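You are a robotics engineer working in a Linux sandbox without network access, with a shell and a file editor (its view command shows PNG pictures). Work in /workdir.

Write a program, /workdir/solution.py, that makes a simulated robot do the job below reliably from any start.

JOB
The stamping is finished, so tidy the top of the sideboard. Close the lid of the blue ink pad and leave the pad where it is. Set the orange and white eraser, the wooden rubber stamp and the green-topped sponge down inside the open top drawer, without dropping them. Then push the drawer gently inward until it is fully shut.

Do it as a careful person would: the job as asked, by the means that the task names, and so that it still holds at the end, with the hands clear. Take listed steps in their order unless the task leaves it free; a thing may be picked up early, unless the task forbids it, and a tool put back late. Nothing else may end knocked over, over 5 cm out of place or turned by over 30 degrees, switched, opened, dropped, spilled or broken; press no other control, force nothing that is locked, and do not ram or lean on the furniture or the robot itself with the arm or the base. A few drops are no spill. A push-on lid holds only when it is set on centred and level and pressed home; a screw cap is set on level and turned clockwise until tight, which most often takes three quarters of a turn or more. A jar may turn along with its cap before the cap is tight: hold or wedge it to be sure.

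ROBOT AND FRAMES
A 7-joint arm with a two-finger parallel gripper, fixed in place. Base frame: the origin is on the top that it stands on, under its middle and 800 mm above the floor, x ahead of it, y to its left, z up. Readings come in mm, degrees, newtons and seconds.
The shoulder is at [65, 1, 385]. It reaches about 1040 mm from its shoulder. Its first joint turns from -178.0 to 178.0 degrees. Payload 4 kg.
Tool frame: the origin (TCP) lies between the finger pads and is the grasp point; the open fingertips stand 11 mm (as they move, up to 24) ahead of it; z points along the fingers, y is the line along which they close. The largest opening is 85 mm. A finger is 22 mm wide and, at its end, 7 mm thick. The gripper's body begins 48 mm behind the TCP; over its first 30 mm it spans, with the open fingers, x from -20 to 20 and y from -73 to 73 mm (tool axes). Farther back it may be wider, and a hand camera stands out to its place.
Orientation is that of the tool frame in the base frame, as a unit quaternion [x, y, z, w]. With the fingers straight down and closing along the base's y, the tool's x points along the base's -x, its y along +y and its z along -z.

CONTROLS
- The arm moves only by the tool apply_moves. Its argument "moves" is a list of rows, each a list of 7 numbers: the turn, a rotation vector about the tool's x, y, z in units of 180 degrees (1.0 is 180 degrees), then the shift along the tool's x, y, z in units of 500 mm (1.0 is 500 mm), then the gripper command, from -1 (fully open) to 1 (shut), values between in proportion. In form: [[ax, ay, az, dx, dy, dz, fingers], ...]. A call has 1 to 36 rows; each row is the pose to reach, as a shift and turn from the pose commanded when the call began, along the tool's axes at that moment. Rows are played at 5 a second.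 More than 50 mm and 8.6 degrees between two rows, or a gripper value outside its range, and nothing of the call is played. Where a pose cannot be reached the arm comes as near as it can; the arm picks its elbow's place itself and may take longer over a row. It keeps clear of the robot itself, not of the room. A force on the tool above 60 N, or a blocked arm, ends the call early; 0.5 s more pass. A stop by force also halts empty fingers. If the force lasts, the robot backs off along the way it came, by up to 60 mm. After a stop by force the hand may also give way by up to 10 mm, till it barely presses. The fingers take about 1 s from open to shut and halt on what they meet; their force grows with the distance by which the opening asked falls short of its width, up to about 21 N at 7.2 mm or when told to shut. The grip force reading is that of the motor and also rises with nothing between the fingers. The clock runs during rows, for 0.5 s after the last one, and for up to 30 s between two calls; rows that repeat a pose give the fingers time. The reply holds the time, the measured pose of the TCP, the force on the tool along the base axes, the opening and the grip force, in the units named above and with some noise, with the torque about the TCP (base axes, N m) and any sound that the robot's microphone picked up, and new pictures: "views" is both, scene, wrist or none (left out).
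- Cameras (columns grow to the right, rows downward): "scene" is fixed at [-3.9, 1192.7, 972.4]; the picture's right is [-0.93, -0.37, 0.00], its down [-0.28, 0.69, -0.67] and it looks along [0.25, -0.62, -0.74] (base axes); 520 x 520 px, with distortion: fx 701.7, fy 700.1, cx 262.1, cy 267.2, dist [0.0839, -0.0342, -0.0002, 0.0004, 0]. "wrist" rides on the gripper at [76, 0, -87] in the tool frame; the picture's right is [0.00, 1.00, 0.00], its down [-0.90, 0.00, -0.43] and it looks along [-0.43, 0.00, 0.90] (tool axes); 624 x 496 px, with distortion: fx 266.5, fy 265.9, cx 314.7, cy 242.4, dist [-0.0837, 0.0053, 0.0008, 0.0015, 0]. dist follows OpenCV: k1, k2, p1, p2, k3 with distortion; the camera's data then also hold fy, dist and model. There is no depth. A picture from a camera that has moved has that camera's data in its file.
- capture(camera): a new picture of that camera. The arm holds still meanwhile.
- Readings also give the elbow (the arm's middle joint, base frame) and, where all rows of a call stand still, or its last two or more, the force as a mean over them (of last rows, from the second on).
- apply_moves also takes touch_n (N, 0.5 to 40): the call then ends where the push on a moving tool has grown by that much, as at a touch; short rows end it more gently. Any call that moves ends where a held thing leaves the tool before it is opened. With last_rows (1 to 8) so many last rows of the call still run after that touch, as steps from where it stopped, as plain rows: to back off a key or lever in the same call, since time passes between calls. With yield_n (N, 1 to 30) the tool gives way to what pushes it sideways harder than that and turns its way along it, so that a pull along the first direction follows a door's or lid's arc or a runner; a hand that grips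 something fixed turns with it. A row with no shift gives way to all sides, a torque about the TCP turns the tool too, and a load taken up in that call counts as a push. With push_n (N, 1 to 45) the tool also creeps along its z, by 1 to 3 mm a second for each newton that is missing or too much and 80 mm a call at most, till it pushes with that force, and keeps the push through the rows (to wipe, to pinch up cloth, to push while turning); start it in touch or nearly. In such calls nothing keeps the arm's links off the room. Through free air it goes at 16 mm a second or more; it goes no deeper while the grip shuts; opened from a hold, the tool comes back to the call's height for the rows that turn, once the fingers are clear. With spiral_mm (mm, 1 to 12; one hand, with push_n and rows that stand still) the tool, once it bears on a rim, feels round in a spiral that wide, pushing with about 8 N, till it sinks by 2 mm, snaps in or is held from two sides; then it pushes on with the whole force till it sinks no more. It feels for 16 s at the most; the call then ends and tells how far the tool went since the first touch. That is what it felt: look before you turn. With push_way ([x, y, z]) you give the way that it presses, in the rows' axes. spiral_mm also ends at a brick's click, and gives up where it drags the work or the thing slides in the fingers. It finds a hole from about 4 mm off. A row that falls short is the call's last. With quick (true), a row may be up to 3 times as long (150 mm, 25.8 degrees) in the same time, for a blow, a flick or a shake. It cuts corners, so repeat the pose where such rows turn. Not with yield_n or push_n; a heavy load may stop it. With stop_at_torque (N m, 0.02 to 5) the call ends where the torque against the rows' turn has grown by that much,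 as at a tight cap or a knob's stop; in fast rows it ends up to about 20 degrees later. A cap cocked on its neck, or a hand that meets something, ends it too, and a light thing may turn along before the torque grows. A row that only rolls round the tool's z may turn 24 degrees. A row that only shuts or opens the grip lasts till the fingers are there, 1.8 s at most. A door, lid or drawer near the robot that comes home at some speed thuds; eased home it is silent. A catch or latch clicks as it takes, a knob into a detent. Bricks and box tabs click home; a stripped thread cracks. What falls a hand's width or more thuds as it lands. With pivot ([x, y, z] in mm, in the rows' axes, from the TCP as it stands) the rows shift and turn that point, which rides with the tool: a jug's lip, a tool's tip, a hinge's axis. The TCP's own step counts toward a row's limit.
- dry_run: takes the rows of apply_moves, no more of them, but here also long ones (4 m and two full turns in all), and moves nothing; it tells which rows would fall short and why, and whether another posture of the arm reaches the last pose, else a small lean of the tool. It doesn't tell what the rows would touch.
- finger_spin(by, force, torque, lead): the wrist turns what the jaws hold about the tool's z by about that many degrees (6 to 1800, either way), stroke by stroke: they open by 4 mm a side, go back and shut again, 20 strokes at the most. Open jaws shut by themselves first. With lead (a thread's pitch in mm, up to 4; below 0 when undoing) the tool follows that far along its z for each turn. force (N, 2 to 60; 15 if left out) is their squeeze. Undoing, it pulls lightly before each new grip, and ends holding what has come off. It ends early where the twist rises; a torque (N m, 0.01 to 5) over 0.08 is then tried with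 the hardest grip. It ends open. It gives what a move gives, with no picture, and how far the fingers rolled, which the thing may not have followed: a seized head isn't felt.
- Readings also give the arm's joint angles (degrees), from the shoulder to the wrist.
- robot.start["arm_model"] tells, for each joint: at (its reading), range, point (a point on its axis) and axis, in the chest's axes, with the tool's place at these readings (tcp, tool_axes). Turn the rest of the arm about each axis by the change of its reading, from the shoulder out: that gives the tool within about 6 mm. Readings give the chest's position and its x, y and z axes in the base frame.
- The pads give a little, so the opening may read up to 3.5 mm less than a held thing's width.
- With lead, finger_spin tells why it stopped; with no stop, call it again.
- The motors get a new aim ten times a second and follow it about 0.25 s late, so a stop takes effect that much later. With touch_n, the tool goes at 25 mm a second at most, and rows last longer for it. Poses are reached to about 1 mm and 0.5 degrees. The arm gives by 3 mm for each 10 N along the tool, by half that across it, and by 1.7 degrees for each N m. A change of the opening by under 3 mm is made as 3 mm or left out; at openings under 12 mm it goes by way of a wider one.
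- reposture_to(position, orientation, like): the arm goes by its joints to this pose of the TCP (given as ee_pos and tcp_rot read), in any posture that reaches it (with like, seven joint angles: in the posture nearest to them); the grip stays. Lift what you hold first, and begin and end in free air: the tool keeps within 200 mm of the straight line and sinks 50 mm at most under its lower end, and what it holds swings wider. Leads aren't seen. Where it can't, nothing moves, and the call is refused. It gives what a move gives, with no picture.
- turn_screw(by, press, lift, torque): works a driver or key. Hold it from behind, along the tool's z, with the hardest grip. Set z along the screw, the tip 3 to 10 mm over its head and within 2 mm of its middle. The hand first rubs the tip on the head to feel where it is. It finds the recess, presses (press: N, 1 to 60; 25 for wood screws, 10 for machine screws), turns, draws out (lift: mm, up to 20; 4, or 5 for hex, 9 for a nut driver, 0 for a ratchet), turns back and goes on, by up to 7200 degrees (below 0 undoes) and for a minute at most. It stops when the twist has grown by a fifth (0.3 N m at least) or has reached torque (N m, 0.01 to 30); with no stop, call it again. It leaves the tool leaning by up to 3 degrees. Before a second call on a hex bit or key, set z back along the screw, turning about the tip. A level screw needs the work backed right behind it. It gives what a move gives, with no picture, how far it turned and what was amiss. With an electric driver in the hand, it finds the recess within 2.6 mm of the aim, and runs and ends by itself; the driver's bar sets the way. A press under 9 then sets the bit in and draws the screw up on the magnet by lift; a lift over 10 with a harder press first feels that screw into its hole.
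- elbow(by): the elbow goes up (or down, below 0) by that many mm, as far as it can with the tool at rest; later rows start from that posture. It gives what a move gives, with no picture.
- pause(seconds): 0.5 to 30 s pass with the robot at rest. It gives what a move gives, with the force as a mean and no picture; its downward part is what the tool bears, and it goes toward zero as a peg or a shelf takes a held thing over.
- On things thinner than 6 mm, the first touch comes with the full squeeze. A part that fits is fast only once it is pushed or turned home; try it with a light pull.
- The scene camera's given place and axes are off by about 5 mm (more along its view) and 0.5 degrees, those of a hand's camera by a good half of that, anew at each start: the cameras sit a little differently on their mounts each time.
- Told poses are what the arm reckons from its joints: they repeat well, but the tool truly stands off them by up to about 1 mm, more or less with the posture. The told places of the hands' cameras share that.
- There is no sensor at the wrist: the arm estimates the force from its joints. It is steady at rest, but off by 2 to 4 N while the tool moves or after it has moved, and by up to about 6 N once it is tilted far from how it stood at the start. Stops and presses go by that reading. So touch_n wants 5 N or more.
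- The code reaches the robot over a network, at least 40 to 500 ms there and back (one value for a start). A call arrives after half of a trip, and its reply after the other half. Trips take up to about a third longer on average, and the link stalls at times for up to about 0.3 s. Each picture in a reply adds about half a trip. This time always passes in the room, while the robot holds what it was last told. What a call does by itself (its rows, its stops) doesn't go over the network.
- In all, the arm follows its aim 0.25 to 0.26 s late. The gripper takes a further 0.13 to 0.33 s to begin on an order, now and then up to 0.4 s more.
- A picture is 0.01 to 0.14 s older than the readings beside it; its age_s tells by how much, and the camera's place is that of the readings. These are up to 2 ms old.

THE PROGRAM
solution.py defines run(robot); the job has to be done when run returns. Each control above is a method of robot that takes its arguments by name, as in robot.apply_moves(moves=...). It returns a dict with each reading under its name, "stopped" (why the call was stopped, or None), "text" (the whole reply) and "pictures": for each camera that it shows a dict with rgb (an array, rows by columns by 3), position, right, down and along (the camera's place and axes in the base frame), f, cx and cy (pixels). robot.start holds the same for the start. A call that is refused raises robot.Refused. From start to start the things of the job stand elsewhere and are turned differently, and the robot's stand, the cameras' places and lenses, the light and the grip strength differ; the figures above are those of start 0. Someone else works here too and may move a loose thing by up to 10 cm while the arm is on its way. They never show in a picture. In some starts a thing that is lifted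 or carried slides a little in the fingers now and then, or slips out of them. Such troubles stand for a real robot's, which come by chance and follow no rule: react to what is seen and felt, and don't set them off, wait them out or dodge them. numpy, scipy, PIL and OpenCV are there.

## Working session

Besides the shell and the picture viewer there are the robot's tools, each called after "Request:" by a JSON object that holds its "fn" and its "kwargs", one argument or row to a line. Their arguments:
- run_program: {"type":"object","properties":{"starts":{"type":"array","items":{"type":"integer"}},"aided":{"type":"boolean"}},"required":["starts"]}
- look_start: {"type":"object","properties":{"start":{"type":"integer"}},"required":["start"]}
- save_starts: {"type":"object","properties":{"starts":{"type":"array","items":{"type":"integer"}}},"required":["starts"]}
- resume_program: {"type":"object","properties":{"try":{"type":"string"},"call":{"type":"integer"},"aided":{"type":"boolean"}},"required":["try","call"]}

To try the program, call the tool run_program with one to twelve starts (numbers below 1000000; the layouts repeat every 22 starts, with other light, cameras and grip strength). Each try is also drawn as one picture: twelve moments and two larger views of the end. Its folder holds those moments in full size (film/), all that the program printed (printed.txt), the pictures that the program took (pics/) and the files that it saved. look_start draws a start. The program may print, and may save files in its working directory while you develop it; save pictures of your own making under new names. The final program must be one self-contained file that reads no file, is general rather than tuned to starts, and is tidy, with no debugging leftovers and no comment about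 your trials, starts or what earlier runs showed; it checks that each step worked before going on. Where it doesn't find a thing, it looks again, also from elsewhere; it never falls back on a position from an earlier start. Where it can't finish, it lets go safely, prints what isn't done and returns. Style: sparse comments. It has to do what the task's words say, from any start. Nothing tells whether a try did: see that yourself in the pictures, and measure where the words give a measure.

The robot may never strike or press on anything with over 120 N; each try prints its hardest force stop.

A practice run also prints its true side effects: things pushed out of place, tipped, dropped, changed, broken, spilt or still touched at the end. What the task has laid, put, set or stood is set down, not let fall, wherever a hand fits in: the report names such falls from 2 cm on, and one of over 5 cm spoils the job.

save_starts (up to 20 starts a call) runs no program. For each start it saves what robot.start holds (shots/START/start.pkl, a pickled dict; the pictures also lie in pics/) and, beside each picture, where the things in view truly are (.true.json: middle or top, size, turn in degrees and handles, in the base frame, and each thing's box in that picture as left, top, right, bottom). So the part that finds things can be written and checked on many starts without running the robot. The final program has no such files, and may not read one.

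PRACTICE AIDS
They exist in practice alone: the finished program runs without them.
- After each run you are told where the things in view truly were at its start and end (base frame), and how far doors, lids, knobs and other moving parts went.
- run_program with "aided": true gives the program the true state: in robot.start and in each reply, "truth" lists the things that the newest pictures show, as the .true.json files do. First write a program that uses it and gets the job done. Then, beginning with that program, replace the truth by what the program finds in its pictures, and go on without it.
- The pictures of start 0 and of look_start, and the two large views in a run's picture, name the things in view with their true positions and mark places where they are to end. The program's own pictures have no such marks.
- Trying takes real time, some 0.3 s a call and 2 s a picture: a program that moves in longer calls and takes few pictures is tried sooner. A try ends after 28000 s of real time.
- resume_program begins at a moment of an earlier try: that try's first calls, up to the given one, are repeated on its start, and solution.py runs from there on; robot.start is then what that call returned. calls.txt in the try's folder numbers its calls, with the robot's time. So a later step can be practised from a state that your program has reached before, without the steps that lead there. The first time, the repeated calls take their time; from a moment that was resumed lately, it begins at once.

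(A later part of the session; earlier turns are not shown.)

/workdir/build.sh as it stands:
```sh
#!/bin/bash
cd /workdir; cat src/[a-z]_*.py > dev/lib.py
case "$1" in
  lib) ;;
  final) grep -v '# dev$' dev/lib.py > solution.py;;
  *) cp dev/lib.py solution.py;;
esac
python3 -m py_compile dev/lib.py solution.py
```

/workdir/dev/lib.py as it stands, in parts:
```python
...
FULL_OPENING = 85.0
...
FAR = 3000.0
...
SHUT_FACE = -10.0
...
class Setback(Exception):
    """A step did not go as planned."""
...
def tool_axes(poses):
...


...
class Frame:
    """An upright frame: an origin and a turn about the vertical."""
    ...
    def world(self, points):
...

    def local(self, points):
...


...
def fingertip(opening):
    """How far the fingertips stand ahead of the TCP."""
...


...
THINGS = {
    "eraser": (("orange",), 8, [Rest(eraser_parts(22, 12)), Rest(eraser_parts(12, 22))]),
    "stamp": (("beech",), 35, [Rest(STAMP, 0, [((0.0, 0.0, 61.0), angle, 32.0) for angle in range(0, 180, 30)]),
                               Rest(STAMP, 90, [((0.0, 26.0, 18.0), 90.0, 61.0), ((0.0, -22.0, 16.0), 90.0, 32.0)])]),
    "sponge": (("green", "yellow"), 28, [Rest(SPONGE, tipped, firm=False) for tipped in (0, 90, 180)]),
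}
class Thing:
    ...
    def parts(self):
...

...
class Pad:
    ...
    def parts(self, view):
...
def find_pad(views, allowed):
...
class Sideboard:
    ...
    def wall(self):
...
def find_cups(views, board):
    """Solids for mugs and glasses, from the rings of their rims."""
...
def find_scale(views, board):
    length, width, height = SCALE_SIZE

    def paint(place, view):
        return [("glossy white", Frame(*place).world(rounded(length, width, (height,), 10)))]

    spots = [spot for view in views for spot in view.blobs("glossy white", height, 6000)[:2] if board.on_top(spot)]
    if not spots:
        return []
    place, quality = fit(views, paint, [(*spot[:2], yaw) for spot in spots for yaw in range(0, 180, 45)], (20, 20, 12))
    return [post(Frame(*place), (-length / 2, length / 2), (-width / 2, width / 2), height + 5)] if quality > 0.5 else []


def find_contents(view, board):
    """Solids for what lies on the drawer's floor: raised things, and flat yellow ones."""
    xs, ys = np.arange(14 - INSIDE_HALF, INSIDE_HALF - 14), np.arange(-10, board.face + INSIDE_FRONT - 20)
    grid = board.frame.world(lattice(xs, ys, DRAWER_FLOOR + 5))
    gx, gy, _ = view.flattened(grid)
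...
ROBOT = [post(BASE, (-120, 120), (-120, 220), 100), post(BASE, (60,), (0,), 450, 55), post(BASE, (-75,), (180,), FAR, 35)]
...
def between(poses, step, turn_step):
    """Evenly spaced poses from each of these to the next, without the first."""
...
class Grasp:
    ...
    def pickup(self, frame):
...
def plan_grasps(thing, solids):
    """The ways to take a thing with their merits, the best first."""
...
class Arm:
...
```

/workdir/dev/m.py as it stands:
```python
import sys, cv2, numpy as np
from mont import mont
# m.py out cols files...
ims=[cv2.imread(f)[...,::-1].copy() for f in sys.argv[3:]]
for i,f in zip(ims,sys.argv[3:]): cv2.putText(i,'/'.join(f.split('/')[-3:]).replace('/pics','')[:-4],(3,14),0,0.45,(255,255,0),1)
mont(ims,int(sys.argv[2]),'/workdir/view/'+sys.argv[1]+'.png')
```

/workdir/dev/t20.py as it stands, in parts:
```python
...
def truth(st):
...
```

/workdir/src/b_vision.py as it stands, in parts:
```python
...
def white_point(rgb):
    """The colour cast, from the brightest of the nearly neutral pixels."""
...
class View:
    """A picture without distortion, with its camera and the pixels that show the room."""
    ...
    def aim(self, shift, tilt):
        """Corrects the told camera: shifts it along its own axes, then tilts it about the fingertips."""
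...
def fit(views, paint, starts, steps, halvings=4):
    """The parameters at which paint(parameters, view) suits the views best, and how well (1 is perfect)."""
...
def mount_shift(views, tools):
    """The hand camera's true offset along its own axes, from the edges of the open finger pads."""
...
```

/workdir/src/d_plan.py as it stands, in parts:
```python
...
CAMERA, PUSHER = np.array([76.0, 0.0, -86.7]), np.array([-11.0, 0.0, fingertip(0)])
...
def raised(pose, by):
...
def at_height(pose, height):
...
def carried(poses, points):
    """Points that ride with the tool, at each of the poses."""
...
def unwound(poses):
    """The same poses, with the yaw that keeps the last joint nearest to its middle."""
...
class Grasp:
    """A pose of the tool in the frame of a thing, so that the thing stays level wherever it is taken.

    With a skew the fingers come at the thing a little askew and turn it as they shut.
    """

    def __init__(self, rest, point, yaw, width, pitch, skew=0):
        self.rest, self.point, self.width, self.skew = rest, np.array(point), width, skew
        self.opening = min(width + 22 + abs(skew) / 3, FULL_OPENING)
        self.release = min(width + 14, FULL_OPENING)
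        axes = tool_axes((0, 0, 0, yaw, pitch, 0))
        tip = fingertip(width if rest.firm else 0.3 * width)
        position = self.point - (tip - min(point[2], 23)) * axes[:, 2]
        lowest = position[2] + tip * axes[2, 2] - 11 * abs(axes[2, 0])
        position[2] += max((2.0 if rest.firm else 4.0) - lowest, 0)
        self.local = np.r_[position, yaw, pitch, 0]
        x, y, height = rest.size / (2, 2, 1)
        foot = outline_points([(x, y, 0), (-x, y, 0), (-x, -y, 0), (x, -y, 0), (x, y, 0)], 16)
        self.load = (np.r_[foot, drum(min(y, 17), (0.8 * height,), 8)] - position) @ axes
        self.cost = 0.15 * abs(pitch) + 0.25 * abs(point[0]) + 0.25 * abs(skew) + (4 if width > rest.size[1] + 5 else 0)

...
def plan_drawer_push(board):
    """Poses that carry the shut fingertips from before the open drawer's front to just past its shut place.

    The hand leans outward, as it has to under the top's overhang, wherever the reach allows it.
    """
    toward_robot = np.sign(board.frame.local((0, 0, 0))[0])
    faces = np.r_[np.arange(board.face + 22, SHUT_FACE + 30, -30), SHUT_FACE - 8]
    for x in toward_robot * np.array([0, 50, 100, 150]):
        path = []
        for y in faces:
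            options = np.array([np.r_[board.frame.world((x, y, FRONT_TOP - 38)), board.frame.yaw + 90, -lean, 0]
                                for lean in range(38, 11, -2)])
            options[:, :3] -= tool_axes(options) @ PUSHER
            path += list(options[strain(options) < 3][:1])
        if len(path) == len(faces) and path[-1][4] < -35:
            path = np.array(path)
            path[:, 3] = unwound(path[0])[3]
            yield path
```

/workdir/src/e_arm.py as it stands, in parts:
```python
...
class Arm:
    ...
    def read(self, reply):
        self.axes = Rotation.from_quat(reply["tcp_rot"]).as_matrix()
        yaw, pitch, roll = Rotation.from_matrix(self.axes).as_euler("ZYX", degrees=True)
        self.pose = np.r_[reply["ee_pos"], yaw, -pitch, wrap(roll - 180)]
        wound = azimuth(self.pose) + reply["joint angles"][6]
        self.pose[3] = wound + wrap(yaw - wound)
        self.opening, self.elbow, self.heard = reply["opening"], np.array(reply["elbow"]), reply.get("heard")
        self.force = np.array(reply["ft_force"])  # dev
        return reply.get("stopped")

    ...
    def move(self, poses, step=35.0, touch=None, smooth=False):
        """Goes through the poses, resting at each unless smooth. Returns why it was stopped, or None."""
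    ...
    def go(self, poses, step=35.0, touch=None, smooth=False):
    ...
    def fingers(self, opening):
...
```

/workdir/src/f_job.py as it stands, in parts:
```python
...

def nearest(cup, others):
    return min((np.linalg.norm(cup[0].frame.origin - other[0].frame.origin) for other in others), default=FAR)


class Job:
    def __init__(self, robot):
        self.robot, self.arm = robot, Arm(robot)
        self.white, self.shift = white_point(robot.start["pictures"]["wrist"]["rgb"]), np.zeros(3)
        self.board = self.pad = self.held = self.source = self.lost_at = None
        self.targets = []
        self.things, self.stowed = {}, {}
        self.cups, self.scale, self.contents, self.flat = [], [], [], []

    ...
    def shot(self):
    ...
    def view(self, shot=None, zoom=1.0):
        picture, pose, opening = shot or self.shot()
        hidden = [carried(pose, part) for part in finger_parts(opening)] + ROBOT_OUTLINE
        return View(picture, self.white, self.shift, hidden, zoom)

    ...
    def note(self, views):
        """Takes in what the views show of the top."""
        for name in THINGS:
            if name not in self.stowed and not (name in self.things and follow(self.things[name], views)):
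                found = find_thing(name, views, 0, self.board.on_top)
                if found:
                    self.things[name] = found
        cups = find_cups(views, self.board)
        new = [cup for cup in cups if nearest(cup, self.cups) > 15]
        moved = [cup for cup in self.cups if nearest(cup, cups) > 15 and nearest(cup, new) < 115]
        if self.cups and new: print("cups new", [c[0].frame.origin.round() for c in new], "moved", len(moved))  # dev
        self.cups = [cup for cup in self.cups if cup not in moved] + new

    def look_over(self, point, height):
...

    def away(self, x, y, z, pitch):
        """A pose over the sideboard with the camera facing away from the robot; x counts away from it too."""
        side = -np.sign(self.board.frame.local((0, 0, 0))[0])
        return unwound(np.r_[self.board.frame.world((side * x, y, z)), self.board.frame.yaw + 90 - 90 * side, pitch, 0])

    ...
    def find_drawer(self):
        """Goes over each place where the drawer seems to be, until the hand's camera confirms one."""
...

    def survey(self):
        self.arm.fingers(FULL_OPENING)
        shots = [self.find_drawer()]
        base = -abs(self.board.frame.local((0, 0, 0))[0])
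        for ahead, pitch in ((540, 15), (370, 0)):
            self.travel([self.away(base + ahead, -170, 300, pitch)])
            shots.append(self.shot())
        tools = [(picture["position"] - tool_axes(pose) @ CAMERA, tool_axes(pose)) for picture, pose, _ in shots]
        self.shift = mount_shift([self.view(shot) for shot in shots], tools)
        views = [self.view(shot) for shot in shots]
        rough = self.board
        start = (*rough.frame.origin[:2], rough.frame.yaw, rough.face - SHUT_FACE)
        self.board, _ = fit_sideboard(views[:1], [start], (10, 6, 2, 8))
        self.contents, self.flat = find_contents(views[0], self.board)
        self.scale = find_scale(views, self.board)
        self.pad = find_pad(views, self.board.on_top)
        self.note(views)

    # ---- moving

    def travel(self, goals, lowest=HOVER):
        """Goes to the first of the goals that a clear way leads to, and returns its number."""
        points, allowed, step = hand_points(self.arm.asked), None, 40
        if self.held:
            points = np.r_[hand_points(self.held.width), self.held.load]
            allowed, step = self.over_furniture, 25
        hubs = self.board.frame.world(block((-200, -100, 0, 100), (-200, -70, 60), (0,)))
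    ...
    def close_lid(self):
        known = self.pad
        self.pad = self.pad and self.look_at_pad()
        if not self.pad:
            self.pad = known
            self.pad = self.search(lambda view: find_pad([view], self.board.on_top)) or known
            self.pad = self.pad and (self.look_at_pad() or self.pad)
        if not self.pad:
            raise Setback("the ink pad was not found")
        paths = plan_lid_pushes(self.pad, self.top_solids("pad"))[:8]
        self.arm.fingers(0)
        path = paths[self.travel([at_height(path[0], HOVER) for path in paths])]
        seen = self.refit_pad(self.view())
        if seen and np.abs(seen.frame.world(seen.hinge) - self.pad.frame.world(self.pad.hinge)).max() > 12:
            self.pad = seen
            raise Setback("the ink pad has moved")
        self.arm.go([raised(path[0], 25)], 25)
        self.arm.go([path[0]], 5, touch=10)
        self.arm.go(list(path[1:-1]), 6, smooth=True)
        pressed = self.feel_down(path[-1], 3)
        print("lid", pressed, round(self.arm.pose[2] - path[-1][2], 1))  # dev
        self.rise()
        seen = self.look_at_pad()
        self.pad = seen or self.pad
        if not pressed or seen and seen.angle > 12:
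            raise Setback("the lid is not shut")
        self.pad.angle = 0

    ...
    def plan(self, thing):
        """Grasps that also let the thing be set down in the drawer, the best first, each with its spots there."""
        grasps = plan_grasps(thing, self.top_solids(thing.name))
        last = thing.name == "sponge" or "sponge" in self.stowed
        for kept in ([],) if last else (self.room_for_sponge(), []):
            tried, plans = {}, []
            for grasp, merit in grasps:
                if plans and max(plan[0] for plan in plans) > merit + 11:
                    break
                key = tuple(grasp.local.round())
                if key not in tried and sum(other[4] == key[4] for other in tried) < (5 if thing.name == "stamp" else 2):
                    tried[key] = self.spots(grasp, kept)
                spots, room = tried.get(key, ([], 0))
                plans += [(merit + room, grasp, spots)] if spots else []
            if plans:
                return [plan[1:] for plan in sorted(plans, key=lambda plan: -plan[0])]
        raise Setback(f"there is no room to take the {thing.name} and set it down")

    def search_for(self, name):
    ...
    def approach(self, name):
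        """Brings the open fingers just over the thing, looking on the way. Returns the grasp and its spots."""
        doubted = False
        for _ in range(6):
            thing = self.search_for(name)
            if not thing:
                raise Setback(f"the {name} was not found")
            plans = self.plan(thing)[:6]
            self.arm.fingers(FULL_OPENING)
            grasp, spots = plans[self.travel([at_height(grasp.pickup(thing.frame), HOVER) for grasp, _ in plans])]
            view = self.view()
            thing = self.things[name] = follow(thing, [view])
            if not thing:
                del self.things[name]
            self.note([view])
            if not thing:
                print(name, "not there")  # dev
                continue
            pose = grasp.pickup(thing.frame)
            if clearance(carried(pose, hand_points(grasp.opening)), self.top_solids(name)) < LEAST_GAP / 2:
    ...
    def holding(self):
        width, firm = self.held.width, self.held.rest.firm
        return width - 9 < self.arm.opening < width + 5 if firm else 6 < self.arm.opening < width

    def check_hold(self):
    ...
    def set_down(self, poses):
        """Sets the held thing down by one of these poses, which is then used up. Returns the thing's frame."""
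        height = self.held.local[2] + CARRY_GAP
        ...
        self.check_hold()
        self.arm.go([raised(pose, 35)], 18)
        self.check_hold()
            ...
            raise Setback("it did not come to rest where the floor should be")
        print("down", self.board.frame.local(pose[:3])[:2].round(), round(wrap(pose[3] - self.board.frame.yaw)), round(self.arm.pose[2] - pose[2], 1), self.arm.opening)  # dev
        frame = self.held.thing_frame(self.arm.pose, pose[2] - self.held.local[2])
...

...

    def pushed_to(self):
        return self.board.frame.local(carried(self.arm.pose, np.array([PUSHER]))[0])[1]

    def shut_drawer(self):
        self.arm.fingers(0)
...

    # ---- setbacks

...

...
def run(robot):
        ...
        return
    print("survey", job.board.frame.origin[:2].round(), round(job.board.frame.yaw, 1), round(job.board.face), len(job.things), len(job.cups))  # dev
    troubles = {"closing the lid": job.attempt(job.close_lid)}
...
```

```bash
cd /workdir; python3 - <<'E'
def sub(p,*pairs):
    s=open(p).read()
    for a,b in pairs:
        assert s.count(a)==1,(p,a,s.count(a))
        s=s.replace(a,b)
    open(p,'w').write(s)
open('dev/sub.py','w').write('''def sub(p,*pairs):
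    p='/workdir/src/'+p; s=open(p).read()
    for a,b in pairs:
        assert s.count(a)==1,(p,a,s.count(a))
        s=s.replace(a,b)
    open(p,'w').write(s)
''')
sub('src/d_plan.py',
('''        self.release = min(width + 14, FULL_OPENING)
''','''        self.release = min(width + 14, FULL_OPENING)
        self.squeeze = 0.0 if rest.firm else 0.72 * width
'''),
('fingertip(width if rest.firm else 0.3 * width)','fingertip(self.squeeze or width)'),
('''    With a skew the fingers come at the thing a little askew and turn it as they shut.
''','''    With a skew the fingers come at the thing a little askew and turn it as they shut.
    Foam is only pinched, since a full grip would fold it.
'''),
('SHUT_FACE + 30, -30), SHUT_FACE - 8]','SHUT_FACE + 30, -30), SHUT_FACE - 25]'),
('to just past its shut place','to past its shut place'))
sub('src/e_arm.py',
('''        self.opening, self.elbow, self.heard = reply["opening"], np.array(reply["elbow"]), reply.get("heard")
''','''        self.opening, self.grip = reply["opening"], reply["gripper_force"]
        self.elbow, self.heard = np.array(reply["elbow"]), reply.get("heard") or ""
'''))
s=open('src/f_job.py').read()
a=s.index('    def survey(self):'); b=s.index('    # ---- moving')
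s=s[:a]+'''    def shots_of_top(self):
        base, shots = -abs(self.board.frame.local((0, 0, 0))[0]), []
        for ahead, pitch in ((540, 15), (370, 0)):
            self.travel([self.away(base + ahead, -170, 300, pitch)])
            shots.append(self.shot())
        return shots

    def fit_drawer(self, views):
        """Fits the drawer together with the camera's tilt, which shows in views from opposite sides."""
        def paint(place, view):
            view.aim(self.shift, place[4:])
            return Sideboard(*place[:4]).parts(view)

        frame = self.board.frame
        place, _ = fit(views, paint, [(*frame.origin[:2], frame.yaw, self.board.face - SHUT_FACE, 0, 0)], (8, 8, 2, 8, 1, 1), 5)
        self.board, self.tilt = Sideboard(*place[:4]), place[4:]

    def survey(self):
        self.arm.fingers(FULL_OPENING)
        shots = [self.find_drawer()]
        self.travel([self.away(40, 90, 230, 15, turned) for turned in (165, 140, -140)])
        shots += [self.shot(), *self.shots_of_top()]
        tools = [(picture["position"] - tool_axes(pose) @ CAMERA, tool_axes(pose)) for picture, pose, _ in shots]
        self.shift, self.tilt = np.zeros(3), np.zeros(2)
        self.shift = mount_shift([self.view(shot) for shot in shots], tools)
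        self.fit_drawer([self.view(shot) for shot in shots[:2]])
        views = [self.view(shot) for shot in shots]
        self.contents, self.flat = find_contents(views[0], self.board)
        self.scale = find_scale(views, self.board)
        self.pad = find_pad(views, self.board.on_top)
        self.note(views)

'''+s[b:]
a=s.index('    def shut_drawer(self):'); b=s.index('    # ---- setbacks')
s=s[:a]+'''    def push_home(self, path):
        """Pushes slowly to the end stop, and harder only while the catch has not been heard."""
        for part, step in ((path[1:-1][:2], 4), (path[3:-1], 8)):
            stopped = len(part) and self.arm.move(list(part), step, smooth=True)
            if stopped:
                raise Setback(stopped)
        for force in (12, 17, 22):
            stopped = self.arm.move([path[-1]], 1.5, touch=force)
            print("drawer", bool(stopped), round(self.pushed_to(), 1), self.arm.heard, self.arm.force)  # dev
            if "click" in self.arm.heard:
                break
        if not stopped or self.pushed_to() > SHUT_FACE + 10:
            raise Setback("the drawer did not come home")

    def shut_drawer(self):
        self.arm.fingers(0)
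        paths = list(plan_drawer_push(self.board))
        path = paths[self.travel([at_height(path[0], 90) for path in paths], 90)]
        self.arm.go([path[0]], 20)
        try:
            self.push_home(path)
        finally:
            self.board.face = np.clip(self.pushed_to(), SHUT_FACE, self.board.face)
            behind = [pose for pose in path if self.pushed_to(pose) > self.board.face + 40]
            back = behind[-1] if behind else path[0]
            self.arm.move([back, at_height(back, 120)], 20)

'''+s[b:]
open('src/f_job.py','w').write(s)
sub('src/f_job.py',
('''    def pushed_to(self):
        return self.board.frame.local(carried(self.arm.pose, np.array([PUSHER]))[0])[1]
''','''    def pushed_to(self, pose=None):
        return self.board.frame.local(carried(self.arm.pose if pose is None else pose, np.array([PUSHER]))[0])[1]
'''),
('''        self.white, self.shift = white_point(robot.start["pictures"]["wrist"]["rgb"]), np.zeros(3)
''','''        self.white = white_point(robot.start["pictures"]["wrist"]["rgb"])
        self.shift, self.tilt = np.zeros(3), np.zeros(2)
'''),
('View(picture, self.white, self.shift, hidden, zoom)','View(picture, self.white, self.shift, hidden, zoom, self.tilt)'),
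('''        cups = find_cups(views, self.board)
        new = [cup for cup in cups if nearest(cup, self.cups) > 15]
        moved = [cup for cup in self.cups if nearest(cup, cups) > 15 and nearest(cup, new) < 115]
        if self.cups and new: print("cups new", [c[0].frame.origin.round() for c in new], "moved", len(moved))  # dev
        self.cups = [cup for cup in self.cups if cup not in moved] + new
''','''        for cup in find_cups(views, self.board):
            if all(np.linalg.norm(cup[0].frame.origin - known[0].frame.origin) > 15 for known in self.cups):
                if len(views) == 1: print("new cup", cup[0].frame.origin.round())  # dev
                self.cups.append(cup)
'''),
('''def nearest(cup, others):
    return min((np.linalg.norm(cup[0].frame.origin - other[0].frame.origin) for other in others), default=FAR)


''',''),
('''    def away(self, x, y, z, pitch):''','''    def away(self, x, y, z, pitch, turned=0):'''),
('''        return unwound(np.r_[self.board.frame.world((side * x, y, z)), self.board.frame.yaw + 90 - 90 * side, pitch, 0])''',
'''        yaw = self.board.frame.yaw + 90 + side * (turned - 90)
        return unwound(np.r_[self.board.frame.world((side * x, y, z)), yaw, pitch, 0])'''),
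('''        raise Setback(f"there is no room to take the {thing.name} and set it down")
''','''        return []

    def look_round(self):
        """Takes in the top afresh, forgetting cups that are no longer where they were."""
        self.arm.fingers(FULL_OPENING)
        views = [self.view(shot) for shot in self.shots_of_top()]
        self.cups = []
        self.note(views)
'''),
('''            plans = self.plan(thing)[:6]
''','''            plans = self.plan(thing)[:6]
            if not plans:
                self.look_round()
                raise Setback(f"there is no room to take the {name} and set it down")
'''),
('''        width, firm = self.held.width, self.held.rest.firm
        return width - 9 < self.arm.opening < width + 5 if firm else 6 < self.arm.opening < width
''','''        if self.held.rest.firm:
            return self.held.width - 9 < self.arm.opening < self.held.width + 5
        return self.arm.grip > 2
'''),
('''        self.arm.fingers(0)
        print(name, "grip", self.arm.opening)  # dev''','''        self.arm.fingers(grasp.squeeze)
        print(name, "grip", self.arm.opening, self.arm.grip)  # dev'''),
('self.arm.go([raised(pose, 35)], 18)','self.arm.go([raised(pose, 35)], 10, touch=15)'),
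('round(self.arm.pose[2] - pose[2], 1), self.arm.opening)','round(self.arm.pose[2] - pose[2], 1), self.arm.opening, self.arm.grip)'),
('len(job.things), len(job.cups))','len(job.things), len(job.cups), job.shift.round(1), job.tilt.round(2))'),
)
E
./build.sh
```

```text
(no output)
```

Request:
{"fn": "run_program", "kwargs": {
  "starts": [110,116,117,118,119,120]
}}

```text
start 110: the program ran to its end; ended at 240 s after 110 calls; force stops 0; side effects: none; picture: runs/014_start110/film.png
truly, at the start (base frame, mm): ink pad lid middle [520.0, 371.0, 40.0], turned to 110.2 degrees (shut 0.0, open 180.0); eraser middle [208.0, 262.0, 6.0], turned -19.0 degrees; top sideboard drawer inside top [285.0, 493.0, -224.0], turned -135.0 degrees; rubber stamp middle [408.0, 481.0, 39.0], turned 145.0 degrees; sponge middle [349.0, 382.0, 16.0]; top sideboard drawer middle [244.0, 534.0, -170.0], slid to 220.0 (shut 0.0, open 308.0)
truly, at the end (base frame, mm): ink pad lid middle [482.0, 409.0, 13.0], turned to -0.0 degrees (shut 0.0, open 180.0); top sideboard drawer middle [400.0, 378.0, -170.0], slid to -0.0 (shut 0.0, open 308.0); ink pad middle [482.0, 409.0, 6.0], turned 135.0 degrees; letter scale tare button middle [516.0, 623.0, 19.0], slid to -0.0 (shut 0.0, open 2.0); tumbler middle [496.0, 268.0, 46.0], turned -135.0 degrees; letter scale middle [615.0, 601.0, 9.0], turned -135.0 degrees; mug middle [390.0, 176.0, 48.0], turned -165.0 degrees
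truly, parts that move: ink pad lid turns from 0 (shut) to 180 (open) degrees: 110.2 at the start, -0 to 110.2 on the way, -0 at the end; top sideboard drawer slides from 0 (shut) to 308 (open) mm: 220 at the start, -0 to 220 on the way, -0 at the end; letter scale tare button slides from 0 (shut) to 2 (open) mm: -0 at the start, -0 to -0 on the way, -0 at the end; middle sideboard drawer slides from 0 (shut) to 308 (open) mm: 0 at the start, 0 to 0 on the way, 0 at the end; left sideboard door turns from 0 (shut) to 108 (open) degrees: 0 at the start, 0 to 0 on the way, 0 at the end
survey [298. 477.] 44.6 210 3 2 [-0.3  1.8  8.8] [0.03 0.22]
pad 110 0.81 [0.8 1.9]
pad 110 0.86 [-0.8 -1.1]
lid True -0.7
pad -13 0.91 [0. 0.]
eraser q 0.92 0.89 [-0.8  0.2] p -12.0 sk 0 w 22
eraser grip 22.1 42.0
down [ -0. 132.] -90 -0.7 22.1 43.2
eraser in drawer [  2. 134.] 0.79
stamp q 0.85 0.81 [0. 1.] p 0.0 sk 0 w 32
stamp grip 31.2 42.7
down [-54. 125.] -93 0.4 31.2 42.9
stamp in drawer [-56. 128.] 0.62
sponge q 0.94 0.97 [-0.5 -0.8] p 0.0 sk 0 w 60
sponge grip 45.1 7.1
down [78. 76.] 54 4.5 43.9 8.1
sponge in drawer [76. 77.] 0.74
drawer True -10.3 click [-3.2  4.   0.4]

start 116: the program ran to its end; ended at 306 s after 111 calls; force stops 0; side effects: none; picture: runs/014_start116/film.png
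truly, at the start (base frame, mm): ink pad lid middle [552.0, 339.0, 40.0], turned to 110.2 degrees (shut 0.0, open 180.0); eraser middle [273.0, 465.0, 6.0], turned 134.0 degrees; top sideboard drawer inside top [249.0, 529.0, -224.0], turned -135.0 degrees; rubber stamp middle [590.0, 429.0, 39.0], turned -42.0 degrees; sponge middle [382.0, 498.0, 16.0]; top sideboard drawer middle [209.0, 569.0, -170.0], slid to 220.0 (shut 0.0, open 308.0); mug middle [423.0, 144.0, 48.0], turned -165.0 degrees; tumbler middle [528.0, 235.0, 46.0], turned -135.0 degrees; ink pad middle [514.0, 377.0, 6.0], turned 135.0 degrees
truly, at the end (base frame, mm): ink pad lid middle [514.0, 377.0, 13.0], turned to -0.0 degrees (shut 0.0, open 180.0); top sideboard drawer middle [364.0, 414.0, -170.0], slid to -0.0 (shut 0.0, open 308.0); letter scale tare button middle [480.0, 658.0, 19.0], slid to -0.0 (shut 0.0, open 2.0); ink pad middle [514.0, 377.0, 6.0], turned 135.0 degrees; letter scale middle [580.0, 636.0, 9.0], turned -135.0 degrees
truly, parts that move: ink pad lid turns from 0 (shut) to 180 (open) degrees: 110.2 at the start, -0 to 110.2 on the way, -0 at the end; top sideboard drawer slides from 0 (shut) to 308 (open) mm: 220 at the start, -0 to 220 on the way, -0 at the end; letter scale tare button slides from 0 (shut) to 2 (open) mm: -0 at the start, -0 to -0 on the way, -0 at the end; middle sideboard drawer slides from 0 (shut) to 308 (open) mm: 0 at the start, 0 to 0 on the way, 0 at the end; left sideboard door turns from 0 (shut) to 108 (open) degrees: 0 at the start, 0 to 0 on the way, 0 at the end
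survey [258. 507.] 45.4 211 3 2 [-2.2 -4.6 -6.6] [-1.  0.]
pad 109 0.82 [-0.8 -4.1]
pad 109 0.9 [-4.5 -0.4]
lid True -0.2
pad -5 0.95 [-0.4  0.8]
eraser q 0.88 0.89 [ 1.  -0.2] p -12.0 sk 0 w 22
eraser grip 22.1 24.2
down [ 18. 133.] -90 0.0 22.1 23.7
eraser in drawer [ 24. 141.] 0.78
stamp q 0.86 0.83 [ 0.2 -0.5] p 0.0 sk 0 w 32
stamp grip 31.3 23.9
down [-33. 125.] -93 -0.1 31.3 24.3
stamp in drawer [-27. 131.] 0.57
sponge q 0.96 0.95 [-0.5 -1. ] p 0.0 sk 0 w 60
sponge grip 46.0 7.6
down [81. 71.] 54 4.3 46.0 8.0
sponge in drawer [84. 75.] 0.73
drawer True -8.7 click [-4.3  2.4 -1.6]

start 117: the program ran to its end; ended at 251 s after 113 calls; force stops 0; side effects: none; picture: runs/014_start117/film.png
truly, at the start (base frame, mm): ink pad lid middle [578.0, 375.0, 40.0], turned to 110.2 degrees (shut 0.0, open 180.0); eraser middle [247.0, 300.0, 6.0], turned 79.0 degrees; top sideboard drawer inside top [285.0, 493.0, -224.0], turned -135.0 degrees; rubber stamp middle [397.0, 541.0, 39.0], turned 179.0 degrees; sponge middle [420.0, 353.0, 16.0]; top sideboard drawer middle [244.0, 534.0, -170.0], slid to 220.0 (shut 0.0, open 308.0)
truly, at the end (base frame, mm): ink pad lid middle [541.0, 413.0, 13.0], turned to -0.0 degrees (shut 0.0, open 180.0); top sideboard drawer middle [400.0, 378.0, -170.0], slid to -0.0 (shut 0.0, open 308.0); letter scale tare button middle [516.0, 623.0, 19.0], slid to -0.0 (shut 0.0, open 2.0); ink pad middle [541.0, 413.0, 6.0], turned 135.0 degrees; letter scale middle [615.0, 601.0, 9.0], turned -135.0 degrees; tumbler middle [554.0, 271.0, 46.0], turned -135.0 degrees; mug middle [448.0, 179.0, 48.0], turned -165.0 degrees
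truly, parts that move: ink pad lid turns from 0 (shut) to 180 (open) degrees: 110.2 at the start, -0 to 110.2 on the way, -0 at the end; top sideboard drawer slides from 0 (shut) to 308 (open) mm: 220 at the start, -0 to 220 on the way, -0 at the end; letter scale tare button slides from 0 (shut) to 2 (open) mm: -0 at the start, -0 to -0 on the way, -0 at the end; middle sideboard drawer slides from 0 (shut) to 308 (open) mm: 0 at the start, 0 to 0 on the way, 0 at the end; left sideboard door turns from 0 (shut) to 108 (open) degrees: 0 at the start, 0 to 0 on the way, 0 at the end
survey [299. 476.] 44.9 210 3 2 [ 1.5 -1.6  1.5] [0.03 0.25]
pad 110 0.83 [-1.1  1.1]
pad 111 0.86 [-1.1 -0.8]
lid True -0.4
pad -14 0.89 [0.4 0.4]
eraser q 0.85 0.88 [0.2 0. ] p -12.0 sk 0 w 22
eraser grip 22.0 42.5
down [ -0. 132.] -90 0.5 22.0 43.2
eraser in drawer [ -1. 135.] 0.84
stamp q 0.85 0.83 [0.2 0.5] p 0.0 sk 0 w 32
stamp grip 31.2 42.9
down [-57. 125.] -93 0.1 31.2 42.6
stamp in drawer [-58. 123.] 0.68
sponge q 0.96 0.96 [0.5 0. ] p 0.0 sk 0 w 60
sponge grip 45.1 8.5
down [75. 81.] 48 3.8 44.4 8.1
sponge in drawer [75. 82.] 0.74
drawer True -9.0 click [-1.5  2.2  0.9]

start 118: the program ran to its end; ended at 228 s after 104 calls; force stops 0; side effects: none; picture: runs/014_start118/film.png
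truly, at the start (base frame, mm): ink pad lid middle [573.0, 318.0, 40.0], turned to 110.2 degrees (shut 0.0, open 180.0); eraser middle [151.0, 189.0, 6.0], turned -168.0 degrees; top sideboard drawer inside top [285.0, 493.0, -224.0], turned -135.0 degrees; rubber stamp middle [511.0, 480.0, 39.0], turned 16.0 degrees; sponge middle [338.0, 240.0, 16.0]; top sideboard drawer middle [244.0, 534.0, -170.0], slid to 220.0 (shut 0.0, open 308.0)
truly, at the end (base frame, mm): ink pad lid middle [535.0, 356.0, 13.0], turned to -0.0 degrees (shut 0.0, open 180.0); eraser middle [151.0, 189.0, 6.0], turned -168.0 degrees; top sideboard drawer inside top [285.0, 493.0, -224.0], turned -135.0 degrees; rubber stamp middle [195.0, 548.0, -185.0], turned -140.0 degrees; sponge middle [294.0, 587.0, -206.0]; top sideboard drawer middle [244.0, 534.0, -170.0], slid to 220.0 (shut 0.0, open 308.0); marker pen middle [202.0, 500.0, -216.0], turned -50.0 degrees; marker pen cap middle [163.0, 467.0, -216.0], turned -50.0 degrees; letter scale tare button middle [516.0, 623.0, 19.0], slid to -0.0 (shut 0.0, open 2.0); ink pad middle [535.0, 356.0, 6.0], turned 135.0 degrees; index card middle [347.0, 558.0, -223.0], turned 135.0 degrees; ruler middle [361.0, 417.0, -223.0], turned -135.0 degrees; letter scale middle [615.0, 601.0, 9.0], turned -135.0 degrees
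truly, parts that move: ink pad lid turns from 0 (shut) to 180 (open) degrees: 110.2 at the start, -0 to 110.2 on the way, -0 at the end; top sideboard drawer slides from 0 (shut) to 308 (open) mm: 220 at the start, 220 to 220 on the way, 220 at the end; letter scale tare button slides from 0 (shut) to 2 (open) mm: -0 at the start, -0 to -0 on the way, -0 at the end; desk lamp switch slides from 0 (shut) to 2 (open) mm: -0 at the start, -0 to -0 on the way, -0 at the end; left sideboard door turns from 0 (shut) to 108 (open) degrees: 0 at the start, 0 to 0 on the way, 0 at the end
survey [298. 478.] 44.9 210 3 2 [-0.5 -0.5 -0.8] [-0.06  0.25]
pad 110 0.83 [0.4 0.8]
pad 110 0.85 [-1.1 -1.1]
lid True -0.6
pad -14 0.8 [-0.4 -0.4]
SETBACK stow eraser stopped in row 15: the arm was blocked (upper arm on something outside); the commanded pose is now the measured one [380. 278. 194.  77.  24.  -1.] 85.0
SETBACK stow eraser stopped in row 5: the arm was blocked (upper arm on something outside); the commanded pose is now the measured one [367. 278. 197.  83.  24.  -2.] 85.0
SETBACK stow eraser stopped in row 4: the arm was blocked (upper arm on something outside); the commanded pose is now the measured one [351. 291. 201.  87.  24.  -3.] 85.0
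SETBACK stow eraser stopped in row 4: the arm was blocked (upper arm on something outside); the commanded pose is now the measured one [342. 286. 202.  92.  23.  -3.] 85.0
SETBACK stow eraser stopped in row 4: the arm was blocked (upper arm on something outside); the commanded pose is now the measured one [335. 292. 206.  95.  23.  -4.] 85.0
stamp q 0.95 0.94 [0. 0.] p 0.0 sk 0 w 32
stamp grip 31.2 30.9
down [-24. 122.] -96 0.4 31.2 30.4
stamp in drawer [-24. 124.] 0.61
sponge q 0.96 0.95 [ 0.  -0.2] p 0.0 sk 0 w 60
sponge grip 44.9 8.3
down [75. 81.] 48 4.0 44.9 7.7
sponge in drawer [74. 83.] 0.74
Not done: putting the eraser away (stopped in row 4: the arm was blocked (upper arm on something outside); the commanded pose is now the measured one).
Not done: shutting the drawer (things are left on the top).

start 119: the program ran to its end; ended at 274 s after 110 calls; force stops 0; side effects: none; picture: runs/014_start119/film.png
truly, at the start (base frame, mm): ink pad lid middle [454.0, 250.0, 40.0], turned to 110.2 degrees (shut 0.0, open 180.0); eraser middle [146.0, 247.0, 6.0], turned -96.0 degrees; top sideboard drawer inside top [285.0, 493.0, -224.0], turned -135.0 degrees; rubber stamp middle [388.0, 436.0, 39.0], turned -114.0 degrees; sponge middle [284.0, 195.0, 16.0]; top sideboard drawer middle [244.0, 534.0, -170.0], slid to 220.0 (shut 0.0, open 308.0); ink pad middle [416.0, 288.0, 6.0], turned 135.0 degrees
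truly, at the end (base frame, mm): ink pad lid middle [416.0, 288.0, 13.0], turned to -0.0 degrees (shut 0.0, open 180.0); top sideboard drawer middle [400.0, 378.0, -170.0], slid to -0.0 (shut 0.0, open 308.0); letter scale tare button middle [516.0, 623.0, 19.0], slid to -0.0 (shut 0.0, open 2.0); ink pad middle [416.0, 288.0, 6.0], turned 135.0 degrees; letter scale middle [615.0, 601.0, 9.0], turned -135.0 degrees; tumbler middle [430.0, 147.0, 46.0], turned -135.0 degrees
truly, parts that move: ink pad lid turns from 0 (shut) to 180 (open) degrees: 110.2 at the start, -0 to 110.2 on the way, -0 at the end; top sideboard drawer slides from 0 (shut) to 308 (open) mm: 220 at the start, -0 to 220 on the way, -0 at the end; letter scale tare button slides from 0 (shut) to 2 (open) mm: -0 at the start, -0 to -0 on the way, -0 at the end; right sideboard door turns from 0 (shut) to 108 (open) degrees: 0 at the start, 0 to 0 on the way, 0 at the end; middle sideboard drawer slides from 0 (shut) to 308 (open) mm: 0 at the start, 0 to 0 on the way, 0 at the end; left sideboard door turns from 0 (shut) to 108 (open) degrees: 0 at the start, 0 to 0 on the way, 0 at the end
survey [298. 478.] 44.9 209 3 2 [-0.4  0.2  1.1] [-0.06 -0.03]
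pad 110 0.85 [0.8 1.5]
pad 110 0.86 [-1.5 -1.5]
lid True -0.4
pad -12 0.93 [-0.8  0. ]
eraser q 0.88 0.88 [0.5 0. ] p -12.0 sk 0 w 22
eraser grip 22.1 30.4
down [  0. 131.] -90 -0.5 22.1 31.4
eraser in drawer [  0. 138.] 0.88
stamp q 0.86 0.86 [-0.5  0. ] p 0.0 sk 0 w 32
stamp grip 30.9 30.8
down [-54. 124.] -63 -0.1 30.9 31.0
stamp in drawer [-53. 122.] 0.68
sponge q 0.96 0.96 [-0.2 -0.8] p 0.0 sk 0 w 60
sponge grip 45.6 8.1
down [75. 81.] 48 2.0 45.6 7.7
sponge in drawer [73. 81.] 0.74
drawer True -10.8 click [-0.2  0.8 -4.3]

start 120: the program ran to its end; ended at 250 s after 113 calls; force stops 0; side effects: none; picture: runs/014_start120/film.png
truly, at the start (base frame, mm): ink pad lid middle [575.0, 371.0, 40.0], turned to 110.2 degrees (shut 0.0, open 180.0); eraser middle [299.0, 145.0, 6.0], turned 148.0 degrees; top sideboard drawer inside top [285.0, 493.0, -224.0], turned -135.0 degrees; rubber stamp middle [446.0, 490.0, 39.0], turned -166.0 degrees; sponge middle [320.0, 343.0, 16.0]; top sideboard drawer middle [244.0, 534.0, -170.0], slid to 220.0 (shut 0.0, open 308.0)
truly, at the end (base frame, mm): ink pad lid middle [537.0, 410.0, 13.0], turned to -0.0 degrees (shut 0.0, open 180.0); top sideboard drawer middle [400.0, 378.0, -170.0], slid to -0.0 (shut 0.0, open 308.0); letter scale tare button middle [516.0, 623.0, 19.0], slid to -0.0 (shut 0.0, open 2.0); ink pad middle [537.0, 410.0, 6.0], turned 135.0 degrees; letter scale middle [615.0, 601.0, 9.0], turned -135.0 degrees; tumbler middle [551.0, 268.0, 46.0], turned -135.0 degrees; mug middle [445.0, 176.0, 48.0], turned -165.0 degrees
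truly, parts that move: ink pad lid turns from 0 (shut) to 180 (open) degrees: 110.2 at the start, -0 to 110.2 on the way, -0 at the end; top sideboard drawer slides from 0 (shut) to 308 (open) mm: 220 at the start, -0 to 220 on the way, -0 at the end; letter scale tare button slides from 0 (shut) to 2 (open) mm: -0 at the start, -0 to -0 on the way, -0 at the end; desk lamp switch slides from 0 (shut) to 2 (open) mm: -0 at the start, -0 to -0 on the way, -0 at the end; middle sideboard drawer slides from 0 (shut) to 308 (open) mm: 0 at the start, 0 to 0 on the way, 0 at the end; left sideboard door turns from 0 (shut) to 108 (open) degrees: 0 at the start, 0 to 0 on the way, 0 at the end
survey [304. 479.] 44.9 211 3 2 [-0.9 -0.1  2.2] [0.5  0.09]
pad 110 0.81 [-0.4  1.9]
pad 110 0.86 [-0.8 -1.5]
lid True 0.2
pad -13 0.92 [-0.4  0.4]
eraser q 0.96 0.96 [0.2 0. ] p -12.0 sk 0 w 22
eraser grip 21.9 33.6
down [ -3. 133.] -96 -0.6 21.9 33.7
eraser in drawer [ -1. 138.] 0.85
stamp q 0.89 0.86 [-0.2  1. ] p 0.0 sk 0 w 32
stamp grip 31.2 34.0
down [-60. 128.] -90 -0.7 31.2 33.8
stamp in drawer [-61. 127.] 0.54
sponge q 0.95 0.95 [-0.5  0.2] p 0.0 sk 0 w 60
sponge grip 45.3 8.5
down [69. 82.] 48 3.9 44.7 8.4
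sponge in drawer [68. 81.] 0.74
drawer True -7.2 click [-1.6  2.4 -0.8]
```

```bash
cd /workdir
sed -n 28,62p runs/014_start118/calls.txt | tr '\n' ';'; ls runs/014_start118/film; python3 dev/m.py a 3 runs/014_start118/film/0[2-7]*.png
```

```text
28 63.0 s apply_moves;29 65.0 s apply_moves;30 67.7 s apply_moves;31 68.2 s dry_run;32 71.8 s apply_moves;33 73.4 s elbow;34 73.7 s capture;35 76.3 s apply_moves;36 76.6 s dry_run;37 81.1 s apply_moves;38 82.4 s pause;39 84.9 s apply_moves;40 85.2 s dry_run;41 86.8 s apply_moves;42 88.2 s pause;43 90.4 s apply_moves;44 90.7 s dry_run;45 93.1 s apply_moves;46 94.3 s pause;47 96.7 s apply_moves;48 97.0 s dry_run;49 98.6 s apply_moves;50 100.0 s pause;51 102.4 s apply_moves;52 102.7 s dry_run;53 105.0 s apply_moves;54 106.4 s pause;55 108.9 s apply_moves;56 109.2 s dry_run;57 112.7 s apply_moves;58 114.6 s elbow;59 114.9 s capture;60 117.2 s apply_moves;61 119.1 s apply_moves;62 119.4 s capture;00_0s.png
01_26s.png
02_41s.png
03_60s.png
04_72s.png
05_93s.png
06_105s.png
07_126s.png
08_145s.png
09_173s.png
10_197s.png
11_228s.png
```

View /workdir/view/a.png

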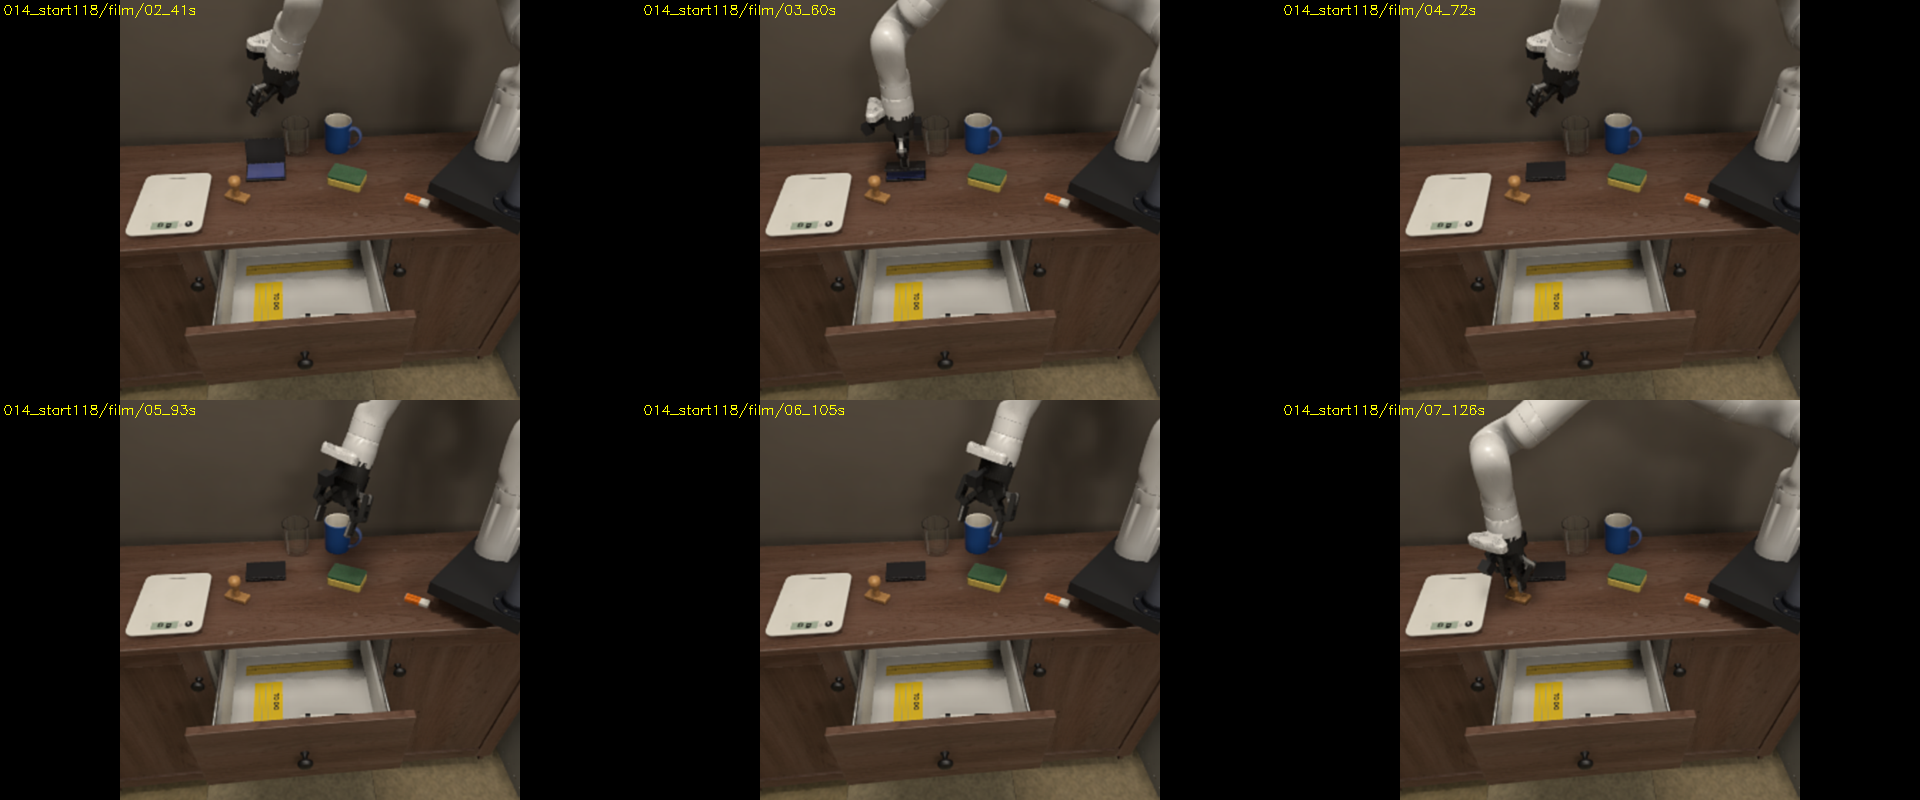

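```bash
cd /workdir; cat > dev/exp1.py <<'E'


def run(robot):
    arm = Arm(robot)
    board = Sideboard(299, 479, 45, 220)
    print(robot.start["arm_model"] if "arm_model" in robot.start else "")
    eraser = Thing("eraser", THINGS["eraser"][2][0], Frame(151, 189, -168))
    g = plan_grasps(eraser, ROBOT + [board.wall()])[0][0]
    goal = at_height(g.pickup(eraser.frame), 190)
    print(arm.pose.round(), goal.round(), board.frame.local(arm.elbow).round(), np.round(robot.start["joint angles"]))
    for pose in between([arm.pose, goal], 60, 14):
        rows = arm.rows(between([arm.pose, pose], 40, 7))
        r = robot.apply_moves(moves=rows); s = arm.read(r)
        print(arm.pose.round(), board.frame.local(arm.elbow).round(), np.round(r["joint angles"]), str(s)[:40])
        if board.frame.local(arm.elbow)[1] < -300:
            r = robot.elbow(by=200); arm.read(r)
            print("  elbow", board.frame.local(arm.elbow).round(), np.round(r["joint angles"]), r["text"][:100])
E
cat dev/lib.py dev/exp1.py > solution.py
```

```text
(no output)
```

Request:
{"fn": "resume_program", "kwargs": {
  "try": "runs/014_start118",
  "call": 35
}}

```text
start 118: the program ran to its end; ended at 85 s after 7 calls; force stops 0; side effects: none; picture: runs/015_start118/film.png
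truly, at the start (base frame, mm): ink pad lid middle [573.0, 318.0, 40.0], turned to 110.2 degrees (shut 0.0, open 180.0); eraser middle [151.0, 189.0, 6.0], turned -168.0 degrees; top sideboard drawer inside top [285.0, 493.0, -224.0], turned -135.0 degrees; rubber stamp middle [511.0, 480.0, 39.0], turned 16.0 degrees; sponge middle [338.0, 240.0, 16.0]; top sideboard drawer middle [244.0, 534.0, -170.0], slid to 220.0 (shut 0.0, open 308.0)
truly, at the end (base frame, mm): ink pad lid middle [535.0, 356.0, 13.0], turned to -0.0 degrees (shut 0.0, open 180.0); eraser middle [151.0, 189.0, 6.0], turned -168.0 degrees; top sideboard drawer inside top [285.0, 493.0, -224.0], turned -135.0 degrees; rubber stamp middle [511.0, 480.0, 39.0], turned 16.0 degrees; sponge middle [338.0, 240.0, 16.0]; top sideboard drawer middle [244.0, 534.0, -170.0], slid to 220.0 (shut 0.0, open 308.0); mug middle [443.0, 123.0, 48.0], turned -165.0 degrees; tumbler middle [549.0, 215.0, 46.0], turned -135.0 degrees
truly, parts that move: ink pad lid turns from 0 (shut) to 180 (open) degrees: 110.2 at the start, -0 to 110.2 on the way, -0 at the end; top sideboard drawer slides from 0 (shut) to 308 (open) mm: 220 at the start, 220 to 220 on the way, 220 at the end; letter scale tare button slides from 0 (shut) to 2 (open) mm: -0 at the start, -0 to -0 on the way, -0 at the end
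{'at': [69.35, 24.09, -7.44, 94.14, 3.45, 62.01, 102.22], 'range': [[-175.0, 175.0], [-126.0, 126.0], [-175.0, 175.0], [2.0, 145.0], [-175.0, 175.0], [-117.0, 117.0], [-175.0, 175.0]], 'point': [[60.0, 0.0, -128.3], [65.0, -1.9, 0.0], [101.3, 76.2, 192.1], [125.4, 158.1, 384.5], [158.2, 339.4, 286.9], [177.9, 430.9, 237.2], [177.7, 430.8, 69.7]], 'axis': [[0.0, 0.0, 1.0], [-0.9357, 0.3527, 0.0], [-0.144, -0.3819, -0.9129], [-0.9696, 0.2391, 0.0529], [-0.1872, -0.8628, 0.4697], [-0.9773, 0.2118, -0.0003], [-0.0002, 0.0004, 1.0]], 'slides': [False, False, False, False, False, False, False], 'tcp': [177.8, 430.8, -72.3], 'tool_axes': [[-1.0, 0.0002, -0.0002], [0.0002, 1.0, -0.0004], [0.0002, -0.0004, -1.0]]}
[544. 314. 190.   0.  25.  -0.] [158. 190. 190.  12. -22.   0.] [-236. -133.  704.] [ 54.  40.  19. 100.  11.  22. -50.]
[489. 296. 190.   2.  19.   0.] [-262. -152.  726.] [ 51.  36.  13. 106.   9.  25. -46.] None
[433. 278. 191.   3.  11.  -0.] [-284. -168.  741.] [ 47.  32.   8. 110.   6.  30. -42.] None
[379. 261. 190.   5.   5.  -0.] [-303. -180.  752.] [ 44.  29.   3. 115.   3.  32. -38.] None
[322. 243. 190.   7.  -2.  -0.] [-319. -189.  760.] [ 41.  27.  -1. 119.  -1.  35. -34.] None
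[269. 226. 191.   8.  -9.  -0.] [-327. -196.  764.] [ 38.  26.  -5. 123.  -4.  39. -31.] None
[213. 208. 190.  10. -15.  -0.] [-332. -199.  766.] [ 37.  25.  -8. 127.  -8.  41. -28.] None
[158. 191. 190.  12. -22.   0.] [-330. -206.  764.] [ 35.  26. -13. 132. -10.  42. -27.] None
```

```bash
cd /workdir; sed -i 's/^    goal = at_height(g.pickup(eraser.frame), 190)/    goal = np.array([158, 190, 190, 192, 22, 0.])/; s/^    print(robot.start\["arm_model"\].*//' dev/exp1.py; cat dev/lib.py dev/exp1.py > solution.py
```

```text
(no output)
```

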